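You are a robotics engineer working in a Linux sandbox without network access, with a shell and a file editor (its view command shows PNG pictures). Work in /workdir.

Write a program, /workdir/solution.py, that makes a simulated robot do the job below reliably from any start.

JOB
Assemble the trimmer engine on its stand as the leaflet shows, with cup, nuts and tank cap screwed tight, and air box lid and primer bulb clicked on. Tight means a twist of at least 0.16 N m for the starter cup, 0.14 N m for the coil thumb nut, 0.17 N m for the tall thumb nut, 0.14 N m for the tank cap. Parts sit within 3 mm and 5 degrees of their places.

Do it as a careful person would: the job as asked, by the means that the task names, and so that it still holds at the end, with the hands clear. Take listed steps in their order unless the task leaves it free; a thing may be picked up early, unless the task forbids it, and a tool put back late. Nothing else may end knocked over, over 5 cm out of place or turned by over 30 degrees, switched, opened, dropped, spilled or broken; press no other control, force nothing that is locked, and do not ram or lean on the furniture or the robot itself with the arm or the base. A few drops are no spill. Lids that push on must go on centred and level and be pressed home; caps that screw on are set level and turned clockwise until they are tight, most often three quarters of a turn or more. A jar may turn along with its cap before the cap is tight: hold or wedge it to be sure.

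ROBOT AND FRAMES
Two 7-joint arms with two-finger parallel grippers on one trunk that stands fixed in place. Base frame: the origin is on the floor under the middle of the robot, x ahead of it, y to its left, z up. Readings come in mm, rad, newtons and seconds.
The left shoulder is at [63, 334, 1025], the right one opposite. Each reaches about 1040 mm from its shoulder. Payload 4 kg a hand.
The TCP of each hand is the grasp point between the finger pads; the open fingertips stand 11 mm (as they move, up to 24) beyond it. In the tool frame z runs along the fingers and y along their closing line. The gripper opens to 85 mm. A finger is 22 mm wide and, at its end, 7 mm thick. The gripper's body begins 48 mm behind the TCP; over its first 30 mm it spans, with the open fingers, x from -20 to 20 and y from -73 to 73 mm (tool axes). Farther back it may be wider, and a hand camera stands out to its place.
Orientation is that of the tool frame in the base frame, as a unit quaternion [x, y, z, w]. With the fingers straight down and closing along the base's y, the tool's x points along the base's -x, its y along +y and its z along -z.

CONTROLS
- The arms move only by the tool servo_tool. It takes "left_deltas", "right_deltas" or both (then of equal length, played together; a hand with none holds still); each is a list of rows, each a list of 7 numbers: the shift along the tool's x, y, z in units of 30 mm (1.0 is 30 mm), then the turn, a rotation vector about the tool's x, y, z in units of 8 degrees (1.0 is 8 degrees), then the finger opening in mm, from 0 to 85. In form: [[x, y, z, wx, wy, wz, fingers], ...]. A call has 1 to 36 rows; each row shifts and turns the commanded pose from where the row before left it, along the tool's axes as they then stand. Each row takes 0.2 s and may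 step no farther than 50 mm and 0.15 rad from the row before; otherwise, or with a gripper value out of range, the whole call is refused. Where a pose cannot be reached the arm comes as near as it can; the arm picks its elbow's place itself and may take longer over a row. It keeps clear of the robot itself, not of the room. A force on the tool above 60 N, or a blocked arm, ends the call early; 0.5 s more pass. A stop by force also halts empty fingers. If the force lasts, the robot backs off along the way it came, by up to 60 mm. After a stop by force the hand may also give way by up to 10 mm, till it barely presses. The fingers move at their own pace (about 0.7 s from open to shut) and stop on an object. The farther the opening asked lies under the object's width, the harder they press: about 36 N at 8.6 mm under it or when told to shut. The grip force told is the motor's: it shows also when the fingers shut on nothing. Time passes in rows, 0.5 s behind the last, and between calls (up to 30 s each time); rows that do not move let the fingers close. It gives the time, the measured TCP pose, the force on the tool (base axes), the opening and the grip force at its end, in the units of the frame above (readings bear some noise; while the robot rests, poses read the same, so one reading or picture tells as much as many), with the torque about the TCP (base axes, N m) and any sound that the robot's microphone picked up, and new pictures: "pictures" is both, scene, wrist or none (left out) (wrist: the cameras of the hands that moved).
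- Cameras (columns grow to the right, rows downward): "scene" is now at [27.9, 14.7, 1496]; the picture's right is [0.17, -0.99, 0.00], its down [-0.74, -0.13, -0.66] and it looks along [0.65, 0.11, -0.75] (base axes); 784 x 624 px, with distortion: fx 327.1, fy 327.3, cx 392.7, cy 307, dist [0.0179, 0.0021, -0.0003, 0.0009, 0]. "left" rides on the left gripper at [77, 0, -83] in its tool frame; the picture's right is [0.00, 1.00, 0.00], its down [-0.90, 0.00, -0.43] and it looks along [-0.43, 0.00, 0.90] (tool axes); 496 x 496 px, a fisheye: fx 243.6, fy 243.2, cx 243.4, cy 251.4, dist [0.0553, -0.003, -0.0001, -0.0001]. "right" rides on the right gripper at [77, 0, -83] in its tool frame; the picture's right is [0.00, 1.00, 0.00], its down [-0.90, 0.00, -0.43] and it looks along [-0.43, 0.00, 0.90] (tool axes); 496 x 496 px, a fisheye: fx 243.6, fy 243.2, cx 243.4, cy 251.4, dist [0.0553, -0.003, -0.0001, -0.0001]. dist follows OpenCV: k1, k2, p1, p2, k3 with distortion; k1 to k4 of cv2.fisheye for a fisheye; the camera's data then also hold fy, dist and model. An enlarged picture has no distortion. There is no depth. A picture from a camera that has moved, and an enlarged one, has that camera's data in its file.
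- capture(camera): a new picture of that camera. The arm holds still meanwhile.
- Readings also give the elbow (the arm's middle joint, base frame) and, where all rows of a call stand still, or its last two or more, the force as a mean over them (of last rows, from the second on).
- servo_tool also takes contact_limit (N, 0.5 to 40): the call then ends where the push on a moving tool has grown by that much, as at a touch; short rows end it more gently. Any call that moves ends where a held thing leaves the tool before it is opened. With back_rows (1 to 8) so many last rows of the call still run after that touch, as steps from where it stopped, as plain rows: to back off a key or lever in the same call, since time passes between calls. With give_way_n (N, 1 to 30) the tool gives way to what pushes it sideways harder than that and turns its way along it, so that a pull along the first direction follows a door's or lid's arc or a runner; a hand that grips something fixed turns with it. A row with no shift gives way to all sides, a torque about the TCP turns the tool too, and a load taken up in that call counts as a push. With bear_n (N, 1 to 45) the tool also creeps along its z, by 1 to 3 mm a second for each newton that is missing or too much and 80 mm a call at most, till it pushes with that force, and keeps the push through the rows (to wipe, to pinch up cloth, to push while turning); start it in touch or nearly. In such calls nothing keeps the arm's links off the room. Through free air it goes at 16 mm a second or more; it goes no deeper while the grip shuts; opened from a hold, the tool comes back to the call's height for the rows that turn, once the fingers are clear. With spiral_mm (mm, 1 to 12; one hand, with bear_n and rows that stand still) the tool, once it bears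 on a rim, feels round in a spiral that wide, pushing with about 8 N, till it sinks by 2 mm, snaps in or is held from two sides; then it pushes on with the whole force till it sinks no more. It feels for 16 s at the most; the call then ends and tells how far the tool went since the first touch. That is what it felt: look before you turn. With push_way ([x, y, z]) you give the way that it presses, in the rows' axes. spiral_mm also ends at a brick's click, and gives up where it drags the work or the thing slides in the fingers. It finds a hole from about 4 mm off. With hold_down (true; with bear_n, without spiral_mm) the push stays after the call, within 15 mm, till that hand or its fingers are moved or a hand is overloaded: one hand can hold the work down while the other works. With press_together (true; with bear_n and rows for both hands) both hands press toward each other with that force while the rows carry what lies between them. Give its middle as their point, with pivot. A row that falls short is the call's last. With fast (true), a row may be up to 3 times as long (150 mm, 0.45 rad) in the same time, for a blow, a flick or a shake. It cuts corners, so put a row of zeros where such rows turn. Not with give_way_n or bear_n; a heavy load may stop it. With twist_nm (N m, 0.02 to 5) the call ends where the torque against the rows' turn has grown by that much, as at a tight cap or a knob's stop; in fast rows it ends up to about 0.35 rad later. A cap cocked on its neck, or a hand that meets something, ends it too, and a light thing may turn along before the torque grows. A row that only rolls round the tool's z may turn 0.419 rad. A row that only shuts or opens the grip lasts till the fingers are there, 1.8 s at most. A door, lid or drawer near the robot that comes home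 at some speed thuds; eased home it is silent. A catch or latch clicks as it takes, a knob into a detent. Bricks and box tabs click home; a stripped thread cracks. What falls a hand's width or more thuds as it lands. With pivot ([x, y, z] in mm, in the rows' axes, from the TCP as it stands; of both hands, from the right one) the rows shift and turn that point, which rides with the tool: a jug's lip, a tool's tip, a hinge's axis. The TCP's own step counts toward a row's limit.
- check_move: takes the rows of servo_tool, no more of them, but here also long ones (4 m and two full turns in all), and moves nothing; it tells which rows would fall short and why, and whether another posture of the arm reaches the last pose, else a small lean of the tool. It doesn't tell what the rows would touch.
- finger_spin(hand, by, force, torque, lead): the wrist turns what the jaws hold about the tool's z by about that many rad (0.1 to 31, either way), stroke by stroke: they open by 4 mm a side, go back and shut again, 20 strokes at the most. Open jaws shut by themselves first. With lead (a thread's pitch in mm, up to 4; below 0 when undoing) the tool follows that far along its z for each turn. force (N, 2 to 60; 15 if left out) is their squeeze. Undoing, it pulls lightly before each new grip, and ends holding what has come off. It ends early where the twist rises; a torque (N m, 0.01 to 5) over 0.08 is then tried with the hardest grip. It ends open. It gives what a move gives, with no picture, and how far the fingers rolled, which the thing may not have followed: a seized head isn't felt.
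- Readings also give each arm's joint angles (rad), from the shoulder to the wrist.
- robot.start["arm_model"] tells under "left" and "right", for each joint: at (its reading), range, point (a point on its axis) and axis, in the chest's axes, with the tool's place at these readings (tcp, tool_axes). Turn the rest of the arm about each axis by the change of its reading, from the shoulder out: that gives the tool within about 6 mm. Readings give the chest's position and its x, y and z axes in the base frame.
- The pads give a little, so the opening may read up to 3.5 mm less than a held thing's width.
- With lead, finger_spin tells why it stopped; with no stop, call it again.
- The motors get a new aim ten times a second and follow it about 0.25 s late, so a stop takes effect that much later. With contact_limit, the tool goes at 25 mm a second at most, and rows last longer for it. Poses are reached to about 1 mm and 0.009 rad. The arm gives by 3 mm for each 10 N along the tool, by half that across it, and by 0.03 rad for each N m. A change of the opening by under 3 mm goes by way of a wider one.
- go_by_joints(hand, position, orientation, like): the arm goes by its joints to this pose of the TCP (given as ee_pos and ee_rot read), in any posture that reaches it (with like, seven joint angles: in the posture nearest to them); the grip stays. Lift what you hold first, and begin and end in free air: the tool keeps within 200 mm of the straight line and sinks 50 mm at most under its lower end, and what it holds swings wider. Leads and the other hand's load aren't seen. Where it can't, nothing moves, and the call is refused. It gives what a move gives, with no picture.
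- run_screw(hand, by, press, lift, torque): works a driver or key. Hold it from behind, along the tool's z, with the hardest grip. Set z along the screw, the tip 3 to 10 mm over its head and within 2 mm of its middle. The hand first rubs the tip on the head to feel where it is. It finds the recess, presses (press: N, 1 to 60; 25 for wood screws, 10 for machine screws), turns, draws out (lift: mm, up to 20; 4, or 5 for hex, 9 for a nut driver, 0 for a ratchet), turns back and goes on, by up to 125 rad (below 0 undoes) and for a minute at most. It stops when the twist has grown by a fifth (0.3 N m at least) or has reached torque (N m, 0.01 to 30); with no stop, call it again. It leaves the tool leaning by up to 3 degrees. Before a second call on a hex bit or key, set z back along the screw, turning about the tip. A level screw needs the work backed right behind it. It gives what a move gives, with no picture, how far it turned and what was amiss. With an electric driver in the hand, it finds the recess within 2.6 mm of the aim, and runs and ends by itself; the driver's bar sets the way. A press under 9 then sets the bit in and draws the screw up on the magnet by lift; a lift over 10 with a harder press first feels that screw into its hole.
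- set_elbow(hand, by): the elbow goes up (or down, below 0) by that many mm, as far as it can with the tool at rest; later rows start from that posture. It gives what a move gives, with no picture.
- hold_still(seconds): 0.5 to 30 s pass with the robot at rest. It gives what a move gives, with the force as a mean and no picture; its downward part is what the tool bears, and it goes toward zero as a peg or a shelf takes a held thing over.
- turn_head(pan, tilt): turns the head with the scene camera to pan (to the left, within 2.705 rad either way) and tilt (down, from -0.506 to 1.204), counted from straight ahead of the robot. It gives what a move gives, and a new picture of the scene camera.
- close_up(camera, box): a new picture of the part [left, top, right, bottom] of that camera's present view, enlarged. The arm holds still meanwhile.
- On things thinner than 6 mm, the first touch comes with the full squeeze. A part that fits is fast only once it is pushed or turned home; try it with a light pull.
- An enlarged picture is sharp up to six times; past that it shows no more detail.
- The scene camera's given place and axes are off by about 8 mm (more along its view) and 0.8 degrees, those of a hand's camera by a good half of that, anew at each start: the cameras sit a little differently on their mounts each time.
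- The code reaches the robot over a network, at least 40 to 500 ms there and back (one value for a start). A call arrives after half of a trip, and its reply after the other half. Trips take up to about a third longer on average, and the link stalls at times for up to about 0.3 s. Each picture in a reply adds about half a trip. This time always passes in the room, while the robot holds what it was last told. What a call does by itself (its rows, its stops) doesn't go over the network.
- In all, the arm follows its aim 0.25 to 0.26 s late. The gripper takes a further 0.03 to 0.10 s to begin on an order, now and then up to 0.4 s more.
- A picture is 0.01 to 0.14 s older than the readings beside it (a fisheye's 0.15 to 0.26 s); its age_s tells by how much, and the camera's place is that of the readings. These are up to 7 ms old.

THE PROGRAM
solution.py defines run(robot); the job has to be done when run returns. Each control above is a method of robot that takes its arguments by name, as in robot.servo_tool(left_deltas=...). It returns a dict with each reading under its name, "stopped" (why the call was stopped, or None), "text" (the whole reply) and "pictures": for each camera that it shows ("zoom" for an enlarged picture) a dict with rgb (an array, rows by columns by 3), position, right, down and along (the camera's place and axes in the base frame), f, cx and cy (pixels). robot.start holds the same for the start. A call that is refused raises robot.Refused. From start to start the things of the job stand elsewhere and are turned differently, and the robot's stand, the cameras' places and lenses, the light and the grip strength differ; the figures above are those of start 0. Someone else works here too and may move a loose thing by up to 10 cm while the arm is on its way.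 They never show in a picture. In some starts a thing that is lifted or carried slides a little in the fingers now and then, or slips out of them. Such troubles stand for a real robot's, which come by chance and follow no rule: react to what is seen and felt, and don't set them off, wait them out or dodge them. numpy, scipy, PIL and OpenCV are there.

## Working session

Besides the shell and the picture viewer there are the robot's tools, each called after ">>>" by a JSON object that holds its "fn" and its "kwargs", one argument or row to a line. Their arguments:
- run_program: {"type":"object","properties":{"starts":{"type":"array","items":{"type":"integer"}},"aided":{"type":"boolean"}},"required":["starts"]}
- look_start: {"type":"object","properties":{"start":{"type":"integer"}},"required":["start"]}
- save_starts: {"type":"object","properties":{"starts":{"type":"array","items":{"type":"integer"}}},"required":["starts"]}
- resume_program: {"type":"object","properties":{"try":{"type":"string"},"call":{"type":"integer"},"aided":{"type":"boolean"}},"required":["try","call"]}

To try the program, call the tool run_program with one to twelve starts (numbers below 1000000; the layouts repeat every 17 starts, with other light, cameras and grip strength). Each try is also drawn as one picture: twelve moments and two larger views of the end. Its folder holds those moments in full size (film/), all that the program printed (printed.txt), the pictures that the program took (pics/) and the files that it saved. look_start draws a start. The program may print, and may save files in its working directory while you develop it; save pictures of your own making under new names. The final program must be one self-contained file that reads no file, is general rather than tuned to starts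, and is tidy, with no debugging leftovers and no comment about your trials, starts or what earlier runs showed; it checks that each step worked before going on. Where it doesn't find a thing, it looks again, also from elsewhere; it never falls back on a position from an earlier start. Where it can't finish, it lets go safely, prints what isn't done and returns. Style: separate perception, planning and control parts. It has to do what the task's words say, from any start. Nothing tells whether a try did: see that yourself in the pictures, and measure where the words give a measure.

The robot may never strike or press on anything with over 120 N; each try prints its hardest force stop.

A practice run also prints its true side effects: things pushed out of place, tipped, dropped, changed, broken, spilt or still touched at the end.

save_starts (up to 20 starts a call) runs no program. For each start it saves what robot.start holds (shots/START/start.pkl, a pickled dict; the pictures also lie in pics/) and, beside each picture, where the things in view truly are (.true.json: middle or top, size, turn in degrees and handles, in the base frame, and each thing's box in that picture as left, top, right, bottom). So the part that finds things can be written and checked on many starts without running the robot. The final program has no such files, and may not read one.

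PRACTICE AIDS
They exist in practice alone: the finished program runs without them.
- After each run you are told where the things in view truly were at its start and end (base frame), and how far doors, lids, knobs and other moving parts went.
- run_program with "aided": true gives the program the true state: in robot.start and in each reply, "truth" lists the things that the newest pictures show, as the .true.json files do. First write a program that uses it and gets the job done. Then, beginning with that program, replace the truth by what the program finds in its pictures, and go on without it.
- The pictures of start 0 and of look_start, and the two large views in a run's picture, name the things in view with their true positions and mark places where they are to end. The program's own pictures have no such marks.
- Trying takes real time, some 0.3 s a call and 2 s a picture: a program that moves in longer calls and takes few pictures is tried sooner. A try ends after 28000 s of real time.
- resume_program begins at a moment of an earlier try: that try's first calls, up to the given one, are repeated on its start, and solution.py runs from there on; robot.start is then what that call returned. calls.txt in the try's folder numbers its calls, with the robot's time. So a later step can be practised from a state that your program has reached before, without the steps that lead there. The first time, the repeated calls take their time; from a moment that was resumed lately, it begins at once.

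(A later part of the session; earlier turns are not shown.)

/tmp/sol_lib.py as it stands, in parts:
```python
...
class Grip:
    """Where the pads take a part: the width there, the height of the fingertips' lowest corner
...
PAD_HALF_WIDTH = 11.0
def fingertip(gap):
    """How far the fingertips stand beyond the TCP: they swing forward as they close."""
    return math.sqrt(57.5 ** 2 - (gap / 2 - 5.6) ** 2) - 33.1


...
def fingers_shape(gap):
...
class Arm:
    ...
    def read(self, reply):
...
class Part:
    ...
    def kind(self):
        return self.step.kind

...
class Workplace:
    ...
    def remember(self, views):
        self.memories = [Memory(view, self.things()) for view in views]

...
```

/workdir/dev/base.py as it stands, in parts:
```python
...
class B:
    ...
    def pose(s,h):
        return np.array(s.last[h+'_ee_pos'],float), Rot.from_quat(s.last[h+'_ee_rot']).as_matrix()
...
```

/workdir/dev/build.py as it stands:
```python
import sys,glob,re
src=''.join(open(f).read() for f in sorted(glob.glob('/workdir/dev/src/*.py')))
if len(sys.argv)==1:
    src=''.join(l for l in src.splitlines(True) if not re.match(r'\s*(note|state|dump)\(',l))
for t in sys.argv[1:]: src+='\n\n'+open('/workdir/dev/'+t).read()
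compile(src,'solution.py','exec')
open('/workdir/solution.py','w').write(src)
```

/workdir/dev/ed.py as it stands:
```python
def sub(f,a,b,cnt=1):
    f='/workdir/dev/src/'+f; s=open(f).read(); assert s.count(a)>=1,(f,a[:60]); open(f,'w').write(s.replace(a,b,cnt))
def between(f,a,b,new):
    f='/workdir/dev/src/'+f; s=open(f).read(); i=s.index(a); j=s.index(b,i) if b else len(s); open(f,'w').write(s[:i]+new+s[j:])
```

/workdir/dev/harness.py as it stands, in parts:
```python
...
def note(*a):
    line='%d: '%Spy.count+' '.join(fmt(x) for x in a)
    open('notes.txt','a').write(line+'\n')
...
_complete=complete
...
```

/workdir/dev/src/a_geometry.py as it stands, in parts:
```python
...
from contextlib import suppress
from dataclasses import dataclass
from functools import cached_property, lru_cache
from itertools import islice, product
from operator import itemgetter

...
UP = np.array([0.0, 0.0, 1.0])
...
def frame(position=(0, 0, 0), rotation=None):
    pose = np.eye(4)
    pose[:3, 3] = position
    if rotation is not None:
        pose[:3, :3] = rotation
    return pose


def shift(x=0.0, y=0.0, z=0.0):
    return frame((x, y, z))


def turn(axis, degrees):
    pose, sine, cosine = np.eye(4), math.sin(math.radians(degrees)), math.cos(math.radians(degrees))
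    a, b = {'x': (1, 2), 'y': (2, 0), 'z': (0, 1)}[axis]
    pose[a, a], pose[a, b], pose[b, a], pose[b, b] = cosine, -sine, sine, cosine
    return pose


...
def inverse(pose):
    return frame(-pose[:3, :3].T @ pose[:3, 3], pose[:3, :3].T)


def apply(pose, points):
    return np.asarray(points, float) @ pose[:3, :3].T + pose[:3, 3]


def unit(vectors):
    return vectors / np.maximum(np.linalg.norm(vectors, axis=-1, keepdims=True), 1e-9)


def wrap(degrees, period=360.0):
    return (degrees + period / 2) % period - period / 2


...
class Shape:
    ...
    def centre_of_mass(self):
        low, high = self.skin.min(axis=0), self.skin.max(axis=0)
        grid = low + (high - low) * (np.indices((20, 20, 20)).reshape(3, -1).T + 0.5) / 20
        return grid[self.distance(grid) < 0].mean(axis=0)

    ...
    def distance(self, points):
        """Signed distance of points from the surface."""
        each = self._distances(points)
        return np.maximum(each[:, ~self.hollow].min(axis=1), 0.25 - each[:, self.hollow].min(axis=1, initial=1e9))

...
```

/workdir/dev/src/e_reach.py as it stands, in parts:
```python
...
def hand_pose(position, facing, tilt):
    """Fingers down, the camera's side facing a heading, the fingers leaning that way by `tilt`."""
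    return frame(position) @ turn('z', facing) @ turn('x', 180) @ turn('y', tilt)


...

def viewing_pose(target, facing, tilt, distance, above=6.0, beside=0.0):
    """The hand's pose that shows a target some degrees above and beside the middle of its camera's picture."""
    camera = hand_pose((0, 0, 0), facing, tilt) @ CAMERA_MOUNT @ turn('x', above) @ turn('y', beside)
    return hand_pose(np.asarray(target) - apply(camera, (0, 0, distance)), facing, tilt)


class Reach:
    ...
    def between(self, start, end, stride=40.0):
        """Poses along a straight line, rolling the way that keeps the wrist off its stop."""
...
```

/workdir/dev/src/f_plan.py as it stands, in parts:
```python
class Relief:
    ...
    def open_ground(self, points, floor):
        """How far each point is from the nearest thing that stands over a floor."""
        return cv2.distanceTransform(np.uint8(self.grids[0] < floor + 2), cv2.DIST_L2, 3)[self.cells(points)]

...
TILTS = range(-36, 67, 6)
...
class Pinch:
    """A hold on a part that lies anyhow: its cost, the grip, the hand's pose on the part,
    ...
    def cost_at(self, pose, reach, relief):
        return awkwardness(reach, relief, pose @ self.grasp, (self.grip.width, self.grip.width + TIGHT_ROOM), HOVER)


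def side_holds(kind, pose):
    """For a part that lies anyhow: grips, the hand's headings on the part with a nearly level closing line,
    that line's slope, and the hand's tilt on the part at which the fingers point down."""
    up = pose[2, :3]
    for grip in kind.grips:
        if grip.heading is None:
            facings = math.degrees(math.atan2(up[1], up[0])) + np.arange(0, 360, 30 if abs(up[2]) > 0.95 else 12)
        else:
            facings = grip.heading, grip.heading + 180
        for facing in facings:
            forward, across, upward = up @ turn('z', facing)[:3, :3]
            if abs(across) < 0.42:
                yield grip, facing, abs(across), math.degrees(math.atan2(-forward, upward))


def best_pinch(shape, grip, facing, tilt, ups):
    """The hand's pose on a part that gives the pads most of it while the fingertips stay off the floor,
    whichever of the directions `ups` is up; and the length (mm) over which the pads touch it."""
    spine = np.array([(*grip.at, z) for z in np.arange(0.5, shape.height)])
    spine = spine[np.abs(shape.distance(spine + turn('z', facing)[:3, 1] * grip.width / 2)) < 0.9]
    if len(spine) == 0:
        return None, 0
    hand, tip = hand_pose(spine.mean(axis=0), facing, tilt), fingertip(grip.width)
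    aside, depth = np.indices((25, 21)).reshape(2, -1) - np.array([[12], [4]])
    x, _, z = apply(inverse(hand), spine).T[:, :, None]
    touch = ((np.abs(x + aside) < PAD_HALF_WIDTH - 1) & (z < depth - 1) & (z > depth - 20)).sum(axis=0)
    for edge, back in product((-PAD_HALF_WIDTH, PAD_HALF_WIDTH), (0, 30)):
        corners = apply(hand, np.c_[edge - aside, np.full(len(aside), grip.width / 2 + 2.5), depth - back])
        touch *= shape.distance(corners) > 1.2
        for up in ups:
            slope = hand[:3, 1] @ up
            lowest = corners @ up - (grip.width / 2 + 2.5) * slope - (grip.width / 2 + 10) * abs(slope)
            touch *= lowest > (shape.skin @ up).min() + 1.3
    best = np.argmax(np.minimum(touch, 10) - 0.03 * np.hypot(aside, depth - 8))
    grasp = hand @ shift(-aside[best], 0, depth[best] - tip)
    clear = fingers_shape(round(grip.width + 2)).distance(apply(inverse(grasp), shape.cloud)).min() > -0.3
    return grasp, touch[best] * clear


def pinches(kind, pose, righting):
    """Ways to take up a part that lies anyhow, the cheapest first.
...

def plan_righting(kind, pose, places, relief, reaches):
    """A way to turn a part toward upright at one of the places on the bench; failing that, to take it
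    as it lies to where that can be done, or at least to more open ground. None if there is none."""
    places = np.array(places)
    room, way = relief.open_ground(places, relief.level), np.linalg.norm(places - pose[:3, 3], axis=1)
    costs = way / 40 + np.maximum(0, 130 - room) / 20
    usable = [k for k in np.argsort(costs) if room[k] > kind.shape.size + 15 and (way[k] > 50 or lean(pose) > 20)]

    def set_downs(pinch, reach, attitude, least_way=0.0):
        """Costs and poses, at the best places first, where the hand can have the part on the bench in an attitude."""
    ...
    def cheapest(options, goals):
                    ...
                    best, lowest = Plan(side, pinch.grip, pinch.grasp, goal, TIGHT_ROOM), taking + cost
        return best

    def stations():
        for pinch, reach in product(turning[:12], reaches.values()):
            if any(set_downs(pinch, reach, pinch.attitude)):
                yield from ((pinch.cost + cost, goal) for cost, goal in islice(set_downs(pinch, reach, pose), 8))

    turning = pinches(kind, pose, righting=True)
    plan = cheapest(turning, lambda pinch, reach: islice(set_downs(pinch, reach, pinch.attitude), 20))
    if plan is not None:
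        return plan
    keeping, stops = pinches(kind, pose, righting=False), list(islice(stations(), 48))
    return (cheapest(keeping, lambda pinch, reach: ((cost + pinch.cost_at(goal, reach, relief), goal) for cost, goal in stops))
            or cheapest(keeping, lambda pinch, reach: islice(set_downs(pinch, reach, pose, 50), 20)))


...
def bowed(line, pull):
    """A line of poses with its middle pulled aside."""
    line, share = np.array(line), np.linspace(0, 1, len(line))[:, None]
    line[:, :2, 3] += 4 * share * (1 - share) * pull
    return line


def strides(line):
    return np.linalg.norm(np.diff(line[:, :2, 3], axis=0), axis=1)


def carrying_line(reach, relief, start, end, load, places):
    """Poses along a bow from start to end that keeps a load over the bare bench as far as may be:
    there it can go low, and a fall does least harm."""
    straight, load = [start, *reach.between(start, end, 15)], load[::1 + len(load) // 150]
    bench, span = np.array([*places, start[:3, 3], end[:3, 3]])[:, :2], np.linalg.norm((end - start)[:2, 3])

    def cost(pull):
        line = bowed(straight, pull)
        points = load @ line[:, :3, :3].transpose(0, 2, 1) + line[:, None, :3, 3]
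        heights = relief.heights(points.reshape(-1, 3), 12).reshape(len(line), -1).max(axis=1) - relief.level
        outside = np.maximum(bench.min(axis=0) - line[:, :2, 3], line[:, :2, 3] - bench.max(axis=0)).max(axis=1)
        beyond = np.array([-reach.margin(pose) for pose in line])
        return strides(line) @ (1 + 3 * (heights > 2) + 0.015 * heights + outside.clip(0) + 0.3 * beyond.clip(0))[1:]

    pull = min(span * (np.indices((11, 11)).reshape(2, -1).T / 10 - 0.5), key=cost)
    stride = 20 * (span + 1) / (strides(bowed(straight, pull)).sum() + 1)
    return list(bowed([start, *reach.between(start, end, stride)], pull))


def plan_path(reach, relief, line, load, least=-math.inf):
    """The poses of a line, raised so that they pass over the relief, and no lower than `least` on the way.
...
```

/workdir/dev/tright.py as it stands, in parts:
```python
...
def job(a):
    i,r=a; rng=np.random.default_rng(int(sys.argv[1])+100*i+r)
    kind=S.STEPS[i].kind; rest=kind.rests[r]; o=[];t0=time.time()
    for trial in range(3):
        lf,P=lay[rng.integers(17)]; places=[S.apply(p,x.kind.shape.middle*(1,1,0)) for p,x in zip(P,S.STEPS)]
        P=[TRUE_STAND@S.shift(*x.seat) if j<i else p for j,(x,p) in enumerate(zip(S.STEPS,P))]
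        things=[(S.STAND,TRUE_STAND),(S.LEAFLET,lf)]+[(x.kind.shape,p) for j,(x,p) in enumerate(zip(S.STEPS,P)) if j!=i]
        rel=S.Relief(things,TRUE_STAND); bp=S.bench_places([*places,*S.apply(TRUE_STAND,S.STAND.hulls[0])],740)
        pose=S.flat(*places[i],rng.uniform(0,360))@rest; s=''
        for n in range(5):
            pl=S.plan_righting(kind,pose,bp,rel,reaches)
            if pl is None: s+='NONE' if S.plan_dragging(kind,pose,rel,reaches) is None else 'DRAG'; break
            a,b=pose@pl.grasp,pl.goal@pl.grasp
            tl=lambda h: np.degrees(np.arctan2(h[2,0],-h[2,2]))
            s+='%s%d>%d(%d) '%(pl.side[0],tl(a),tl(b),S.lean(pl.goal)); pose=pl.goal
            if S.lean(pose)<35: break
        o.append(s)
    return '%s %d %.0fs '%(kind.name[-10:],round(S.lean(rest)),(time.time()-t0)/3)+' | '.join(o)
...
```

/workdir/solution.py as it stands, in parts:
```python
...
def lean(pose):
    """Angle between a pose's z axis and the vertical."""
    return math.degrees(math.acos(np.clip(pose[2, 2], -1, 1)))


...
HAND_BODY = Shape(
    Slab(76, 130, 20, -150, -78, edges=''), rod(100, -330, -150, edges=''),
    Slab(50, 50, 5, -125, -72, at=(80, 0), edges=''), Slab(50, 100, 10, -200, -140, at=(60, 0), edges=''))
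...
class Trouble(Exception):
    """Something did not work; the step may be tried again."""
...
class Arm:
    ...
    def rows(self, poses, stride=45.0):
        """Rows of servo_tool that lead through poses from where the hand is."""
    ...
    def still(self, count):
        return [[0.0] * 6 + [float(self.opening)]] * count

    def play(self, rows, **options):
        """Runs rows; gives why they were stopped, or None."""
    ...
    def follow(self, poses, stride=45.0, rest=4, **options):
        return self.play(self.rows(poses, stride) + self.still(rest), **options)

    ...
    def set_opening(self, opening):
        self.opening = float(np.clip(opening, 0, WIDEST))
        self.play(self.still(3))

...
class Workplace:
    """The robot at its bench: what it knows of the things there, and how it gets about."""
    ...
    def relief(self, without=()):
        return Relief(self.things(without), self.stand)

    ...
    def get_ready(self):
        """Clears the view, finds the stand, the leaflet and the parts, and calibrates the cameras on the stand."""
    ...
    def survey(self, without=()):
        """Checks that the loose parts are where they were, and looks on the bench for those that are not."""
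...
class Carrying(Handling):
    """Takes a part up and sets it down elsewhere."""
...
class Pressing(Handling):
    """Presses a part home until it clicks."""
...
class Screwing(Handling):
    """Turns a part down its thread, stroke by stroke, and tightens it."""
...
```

View /workdir/dev/m.png

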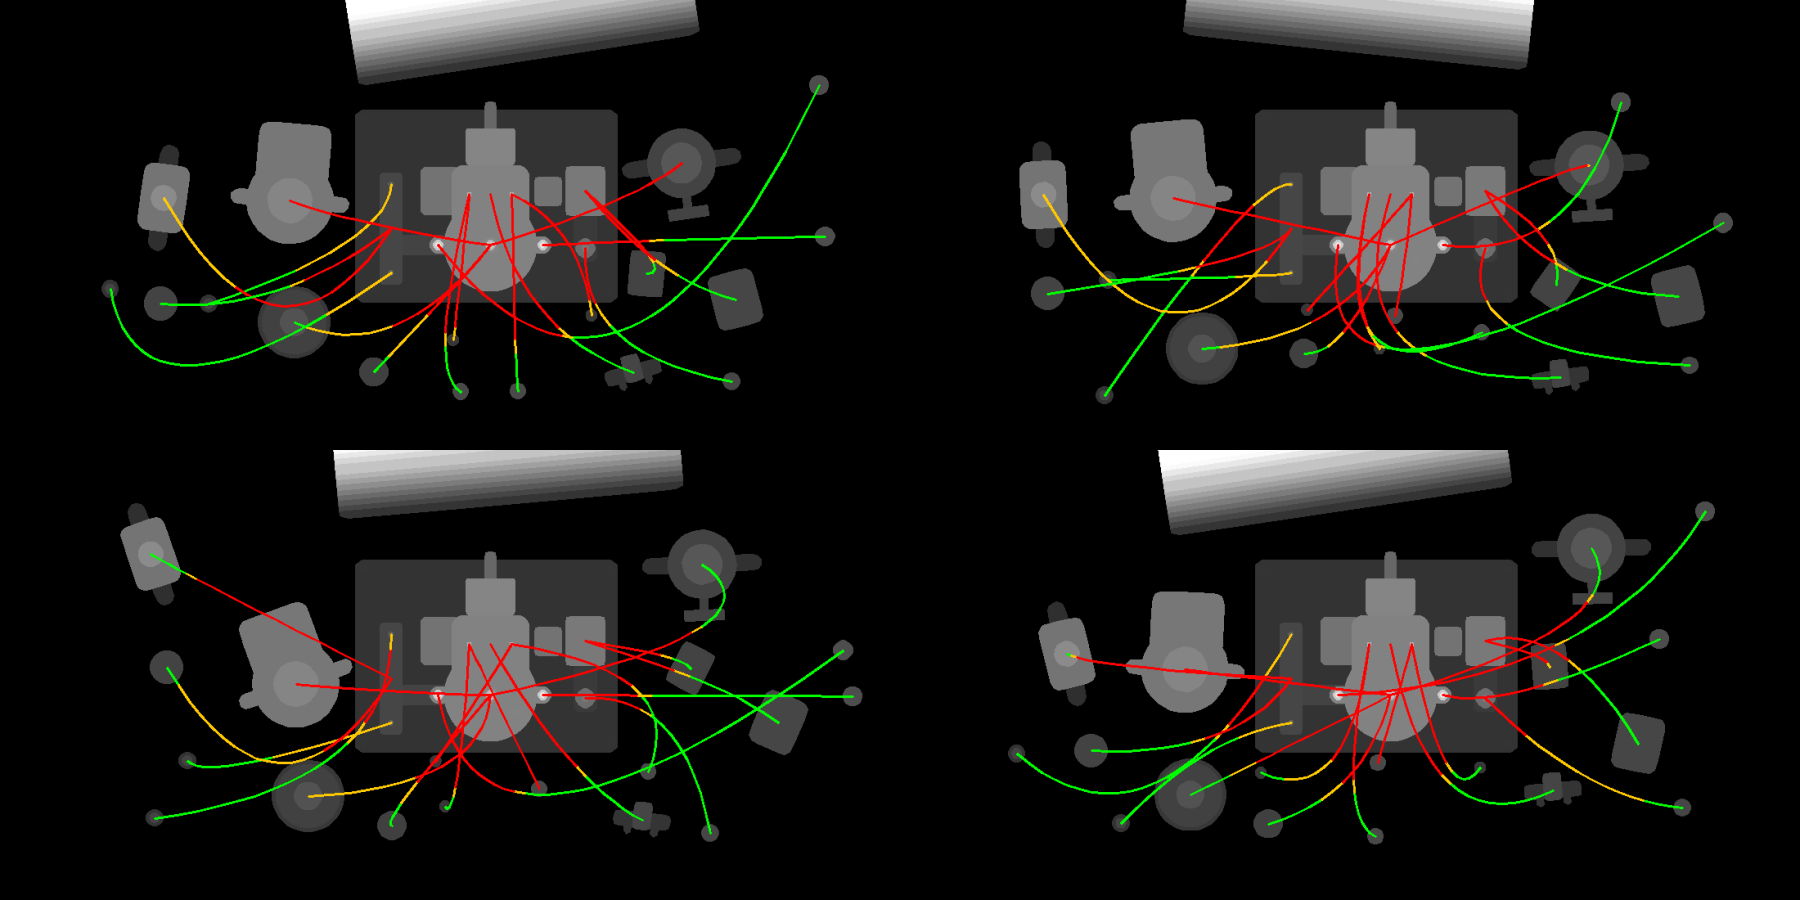

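```bash
cd /workdir/dev; python3 - <<'EOF'
from ed import *
f='f_plan.py'
between(f,'def side_holds(','def plan_righting(','''def side_holds(kind, pose):
    """For a part that lies anyhow, its grips with a nearly level closing line. For each: the points midway
    between the faces that the pads may touch, and the hand's turn on the part with the fingers down."""
    up, shape = pose[2, :3], kind.shape
    for grip in kind.grips:
        if grip.heading is None:
            facings = math.degrees(math.atan2(up[1], up[0])) + np.arange(0, 360, 30 if abs(up[2]) > 0.95 else 12)
        else:
            facings = grip.heading, grip.heading + 180
        for facing in facings:
            forward, across, upward = up @ turn('z', facing)[:3, :3]
            spine = np.array([(*grip.at, z) for z in np.arange(0.5, shape.height)])
            spine = spine[np.abs(shape.distance(spine + turn('z', facing)[:3, 1] * grip.width / 2)) < 0.9]
            if abs(across) < 0.42 and len(spine):
                yield grip, spine, hand_pose((0, 0, 0), facing, math.degrees(math.atan2(-forward, upward)))


def end_holds(kind, pose):
    """The same for a part on its side, with the pads on its foot and its top."""
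    up, height = pose[2, :3], kind.shape.height
    grid = np.c_[2 * np.indices((41, 41)).reshape(2, -1).T - 40, np.zeros(41 * 41)]
    spine = grid[np.maximum(*(np.abs(kind.shape.distance(grid + z * UP)) for z in (0, height))) < 0.9] + height / 2 * UP
    down = -unit(up * (1, 1, 0))
    for across in (UP, -UP) if abs(up[2]) < 0.42 and len(spine) else ():
        yield Grip(height, 0, 0), spine, frame(rotation=np.c_[np.cross(across, down), across, down])


def best_pinch(shape, grip, spine, hand, attitudes, off_centre=0):
    """For a turn of the hand, the pinch that gives the pads most of a part while the fingertips stay off the floor,
    both in the part's first attitude and in its last; None if the pads would get too little."""
    hand, half = frame(spine.mean(axis=0)) @ hand, grip.width / 2
    aside, depth = np.indices((25, 21)).reshape(2, -1) - np.array([[12], [4]])
    x, _, z = apply(inverse(hand), spine).T[:, :, None]
    touch = ((np.abs(x + aside) < PAD_HALF_WIDTH - 1) & (z < depth - 1) & (z > depth - 20)).sum(axis=0)
    for edge, back in product((-PAD_HALF_WIDTH, PAD_HALF_WIDTH), (0, 30)):
        corners = apply(hand, np.c_[edge - aside, np.zeros(len(aside)), depth - back])
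        touch *= shape.distance(corners + (half + 2.5) * hand[:3, 1]) > 1.2
        for up in (attitude[2, :3] for attitude in attitudes):
            touch *= corners @ up - (half + 10) * abs(hand[:3, 1] @ up) > (shape.skin @ up).min() + 1.3
    best = np.argmax(np.minimum(touch, 10) - 0.03 * np.hypot(aside - off_centre, depth - 8))
    grasp = hand @ shift(-aside[best], 0, depth[best] - fingertip(grip.width))
    if touch[best] < 3 or fingers_shape(round(grip.width + 2)).distance(apply(inverse(grasp), shape.cloud)).min() < -0.3:
        return None
    cost = 2 * max(0, 8 - touch[best]) + 20 * abs(hand[:3, 1] @ attitudes[0][2, :3]) + abs(off_centre) / 2
    cost += sum(((tilt_of(attitude @ hand) - 15) / 18) ** 2 for attitude in attitudes)
    return Pinch(cost, grip, grasp, attitudes[-1])


def turning_pinches(kind, pose):
    """Pinches that set a part upright, or so nearly that it settles there; on its side if it lies upside down."""
    shape = kind.shape
    foot = np.hypot(*(shape.skin[shape.skin[:, 2] < 0.5] - shape.centre_of_mass).T[:2])
    tipping = math.degrees(math.atan2(foot.min(), shape.centre_of_mass[2]))
    for grip, spine, hand in side_holds(kind, pose):
        plumb = tilt_of(hand)
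        goals = [(24 * share, np.clip(plumb, -share * tipping, share * tipping)) for share in (0, 0.2, 0.4)]
        if abs(plumb) > 115:
            goals += [(20 + over / 3, side * (90 + over)) for over in (0, 12) for side in (1, -1)]
        for (cost, goal), tilt in product(goals, TILTS):
            last, tilted = wrap(plumb + tilt - goal), hand @ turn('y', tilt)
            if TILTS[0] <= last <= TILTS[-1]:
                pinch = best_pinch(shape, grip, spine, tilted, (pose, hand_pose((0, 0, 0), 0, last) @ inverse(tilted)))
                if pinch is not None:
                    yield replace(pinch, cost=pinch.cost + cost)


def keeping_pinches(kind, pose):
    """Pinches that carry a part as it lies."""
    for (grip, spine, hand), tilt, off_centre in product(
            [*side_holds(kind, pose), *end_holds(kind, pose)], TILTS[1::2], (0, -6, 6)):
        pinch = best_pinch(kind.shape, grip, spine, hand @ turn('y', tilt), (pose, pose), off_centre)
        if pinch is not None:
            yield pinch


''')
sub(f,'turning = pinches(kind, pose, righting=True)',"turning = sorted(turning_pinches(kind, pose), key=attrgetter('cost'))")
sub(f,'keeping, stops = pinches(kind, pose, righting=False), list',"keeping, stops = sorted(keeping_pinches(kind, pose), key=attrgetter('cost')), list")
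sub(f,'''    bench, span = np.array([*places, start[:3, 3], end[:3, 3]])[:, :2], np.linalg.norm((end - start)[:2, 3])''',
'''    bench, way = np.array([*places, start[:3, 3], end[:3, 3]])[:, :2], (end - start)[:2, 3]''')
between(f,'    pull = min(span *','    return list(bowed(','''    pull = min((along * way + across * way[::-1] * (1, -1)
                for along, across in product((0, -0.2, 0.2), np.linspace(-0.7, 0.7, 15))), key=cost)
    stride = 20 * (np.linalg.norm(way) + 1) / (strides(bowed(straight, pull)).sum() + 1)
''')
sub('a_geometry.py','import dataclass','import dataclass, replace')
sub('a_geometry.py','import itemgetter','import attrgetter, itemgetter')
sub('e_reach.py','def viewing_pose(','''def tilt_of(pose):
    """How far a hand's fingers lean toward its camera's side."""
    return math.degrees(math.atan2(pose[2, 0], -pose[2, 2]))


def viewing_pose(''')
EOF
sed -i 's/Pool(4)/Pool(2)/; s/if S.lean(pose)<35: break/if S.lean(pose)<40: break/' tright.py; OMP_NUM_THREADS=1 OPENBLAS_NUM_THREADS=1 timeout 560 python3 tright.py 1
```

```text
tarter cup 180 11s l-36>42(102) l-36>37(28)  | l-24>53(101) r-23>50(28)  | l-29>48(102) r6>6(102) r-29>43(28) 
tarter cup 90 3s l29>-31(28)  | l-30>31(28)  | l-12>49(28) 
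oil spacer 90 1s r-12>56(21)  | l-12>56(21)  | l-12>56(21) 
ition coil 180 2s r-29>48(102) l-36>48(17)  | DRAG | r-29>48(102) l-36>48(17) 
ition coil 125 2s l0>23(102) r-29>54(17)  | l29>-5(90) r-29>42(17)  | r11>-23(90) l-29>42(17) 
ition coil 90 2s l18>18(90) r-36>45(8)  | r-29>51(8)  | r-36>45(8) 
ition coil 90 2s l18>18(90) l18>18(90) l18>18(90) l18>18(90) l18>18(90)  | l17>17(90) l6>6(90) l6>6(90) l6>6(90) l6>6(90)  | l17>17(90) l17>17(90) l17>17(90) l17>17(90) l17>17(90) 
ition coil 90 2s l17>17(90) l17>17(90) l17>17(90) l17>17(90) l17>17(90)  | l17>17(90) l5>5(90) l5>5(90) l5>5(90) l5>5(90)  | l17>17(90) l17>17(90) l17>17(90) l17>17(90) l17>17(90) 
 thumb nut 180 10s l-29>48(102) r17>17(102) r-36>61(4)  | l-29>48(102) r17>17(102) r-36>56(9)  | l-29>48(102) r6>6(102) r-36>56(9) 
 thumb nut 76 4s r-29>45(0)  | l-24>51(0)  | r36>-34(4) 
 thumb nut 90 4s r-24>56(9)  | l-29>50(9)  | l-24>56(9) 
rimer bulb 90 3s r-36>33(20)  | l-24>45(20)  | l36>-33(20) 
rimer bulb 180 12s r-29>48(102) l-29>51(20)  | l47>-29(102) r-29>51(20)  | r-36>42(102) r-36>45(20) 
air filter 180 2s r-18>59(102) l-30>45(26)  | r-30>48(102) l-36>39(26)  | l42>-36(101) r-24>51(26) 
air filter 90 1s l42>-21(26)  | l29>-33(26)  | r36>-27(26) 
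air filter 90 0s r42>-21(26)  | r-12>51(26)  | l29>-33(26) 
ir box lid 180 5s r-29>48(102) l5>5(102) r48>-25(28)  | l42>-36(102) r-23>49(28)  | r-30>48(102) l6>6(102) l-36>37(28) 
ir box lid 90 2s r36>-25(28)  | r18>18(90) l54>-7(28)  | r-24>37(28) 
ir box lid 90 2s r18>18(90) l48>-13(28)  | l42>-19(28)  | l36>-25(28) 
ir box lid 90 3s r6>6(90) r6>6(90) r6>6(90) r6>6(90) r6>6(90)  | r18>18(90) r18>18(90) r18>18(90) r18>18(90) r18>18(90)  | r5>5(90) r5>5(90) r5>5(90) r5>5(90) r5>5(90) 
ir box lid 90 3s l29>29(90) l18>18(90) l18>18(90) l18>18(90) l18>18(90)  | r18>18(90) r18>18(90) r18>18(90) r18>18(90) r18>18(90)  | l29>29(90) l18>18(90) l18>18(90) l18>18(90) l18>18(90) 
tank mount 111 3s l-29>57(23)  | l6>6(110) r59>-27(23)  | l-29>57(23) 
tank mount 90 5s l-29>36(23)  | l17>17(90) l-29>36(23)  | l36>-30(23) 
tank mount 180 10s l-36>42(101) l-36>42(23)  | l41>-36(102) l-36>42(23)  | l-36>42(102) l-36>42(23) 
fuel tank 90 4s l-36>43(10)  | l6>6(90) r-36>48(5)  | l18>18(90) r59>-29(0) 
fuel tank 133 3s DRAG | DRAG | DRAG
fuel tank 180 6s l42>-36(102) r59>-32(10)  | l-36>42(102) r29>29(102) r29>29(102) r29>29(102) r29>29(102)  | l48>-29(102) r59>-32(10) 
fuel tank 145 4s DRAG | DRAG | DRAG
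fuel tank 145 3s DRAG | DRAG | DRAG
tank cap 180 7s l-36>42(102) l-36>40(26)  | l48>-30(102) l42>-33(26)  | l47>-29(102) r54>-21(26) 
tank cap 90 5s l-24>39(26)  | l-24>39(26)  | l29>-33(26) 
 thumb nut 180 10s r48>-29(102) l-36>57(8)  | l54>-24(102) r-29>63(8)  | r42>-36(101) r-36>61(4) 
 thumb nut 73 8s r-6>57(8)  | r-18>53(0)  | r41>-30(0) 
 thumb nut 90 7s r18>18(90) l54>-36(0)  | r-29>59(0)  | r18>18(90) l54>-36(0) 
```

```bash
cd /workdir/dev; python3 - <<'EOF'
from ed import *
f='f_plan.py'
between(f,'    return (cheapest(keeping','def plan_dragging','''    plan = cheapest(keeping, lambda pinch, reach: ((cost + pinch.cost_at(goal, reach, relief), goal) for cost, goal in stops))
    if plan is None and relief.open_ground(pose[None, :3, 3], relief.level)[0] < kind.shape.size + 15:
        plan = cheapest(keeping, lambda pinch, reach: islice(set_downs(pinch, reach, pose, 50), 20))
    return plan


''')
EOF
cat > x8.py <<'EOF'
import os,re,resource
_start=int(re.findall(r'start(\d+)',os.getcwd()+' start0')[0]); _rng=np.random.default_rng(_start)
_armed=[False]
_carry=Carrying.carry
def _dropping_carry(self,pose):
    if not (_armed[0] and isinstance(self,Placing)): return _carry(self,pose)
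    _armed[0]=False; arm=self.arm; pl=self.place; load=apply(self.hold,self.shape.cloud); rel=pl.relief()
    line=carrying_line(arm.reach,rel,arm.pose,pose@inverse(self.hold),load,pl.places)
    path=plan_path(arm.reach,rel,line,np.vstack([HAND_BODY.cloud,fingers_shape(round(arm.gap)).cloud,load]))
    n=int(len(path)*(0.3+0.7*_rng.random())); rows=arm.rows(path[:n+3],48)
    for r in rows[-3:]: r[6]=min(85.,self.width+14)
    arm.play(rows)
    note('DROP',self.part.kind.name,'%d/%d'%(n,len(path)),(path[min(n,len(path)-1)]@self.hold)[:3,3].round())
    arm.play(arm.still(4))
    raise Trouble('dropped')
Carrying.carry=_dropping_carry
def _skip(self): self.part.fast=True; self.part.pose=self.plan.goal
Screwing.work=Pressing.work=_skip
_find=Workplace.find_again
def _logged_find(self,part):
    t0=_time.time(); note('FIND',part.kind.name); _find(self,part)
    note('FOUND',apply(part.pose,part.kind.shape.middle).round(),round(lean(part.pose)),'%.0fs'%(_time.time()-t0))
Workplace.find_again=_logged_find
NEEDS={1:[0],4:[2,3],5:[4],6:[4],9:[8],12:[10,11],13:[12],15:[14],16:[15],17:[15]}
def _now(place): return max(a.reply['time_s'] for a in place.arms.values())
def assemble(place):
    place.get_ready(); ok={}
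    for k,part in enumerate(place.parts):
        ok[k]=False
        if _now(place)>2100: break
        if not all(ok[j] for j in NEEDS.get(k,[])): continue
        _armed[0]=True; t0=_now(place); _limit[0]=t0+420
        try: ok[k]=_complete(place,part)
        except Exception as e:
            note('GAVE UP',part.kind.name,e if isinstance(e,(Trouble,TimeoutError)) else traceback.format_exc())
            for arm in place.arms.values():
                arm.set_opening(arm.gap+10); arm.follow([shift(z=50)@arm.pose])
        _limit[0]=1e9
        note('RESULT',k,part.kind.name,ok[k],round(_now(place)-t0),'s','rss',resource.getrusage(0).ru_maxrss//1024); part.done=True
        print(k,'ok' if ok[k] else 'FAILED',end='; ')
        with suppress(Trouble): place.remember(place.survey())
_limit=[1e9]; _lr=Workplace.look_round
def _limited(self,*a):
    if _now(self)>_limit[0]: raise TimeoutError('too long')
    return _lr(self,*a)
Workplace.look_round=_limited
_print=print
def print(*a,**k):
    if k or 'Not done' in a[0]: _print(*a,**k)
EOF
python3 build.py harness.py x8.py; cd ..; python3 -m pyflakes solution.py 2>/dev/null | head; python3 -c "import solution"; cat > dev/fake.py <<'EOF'
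EOF
```

```text
(no output)
```

```bash
cd /workdir/dev; python3 - <<'EOF'
s=open('x8.py').read()
s=s.replace("            for arm in place.arms.values():\n                arm.set_opening(arm.gap+10)","            if not isinstance(e,(Trouble,TimeoutError)):\n                _crashes.append(1)\n                if len(_crashes)>1: return\n            for arm in place.arms.values():\n                arm.set_opening(arm.gap+10)").replace("_armed=[False]","_armed=[False]; _crashes=[]")
open('x8.py','w').write(s)
EOF
python3 build.py harness.py x8.py; free -g | head -2; df -h /workdir | tail -1; du -sh /workdir/runs
```

```text
               total        used        free      shared  buff/cache   available
Mem:               3           0           3           0           0           3
/dev/vda        252G  4.8G   77G   6% /
3.3G	/workdir/runs
```

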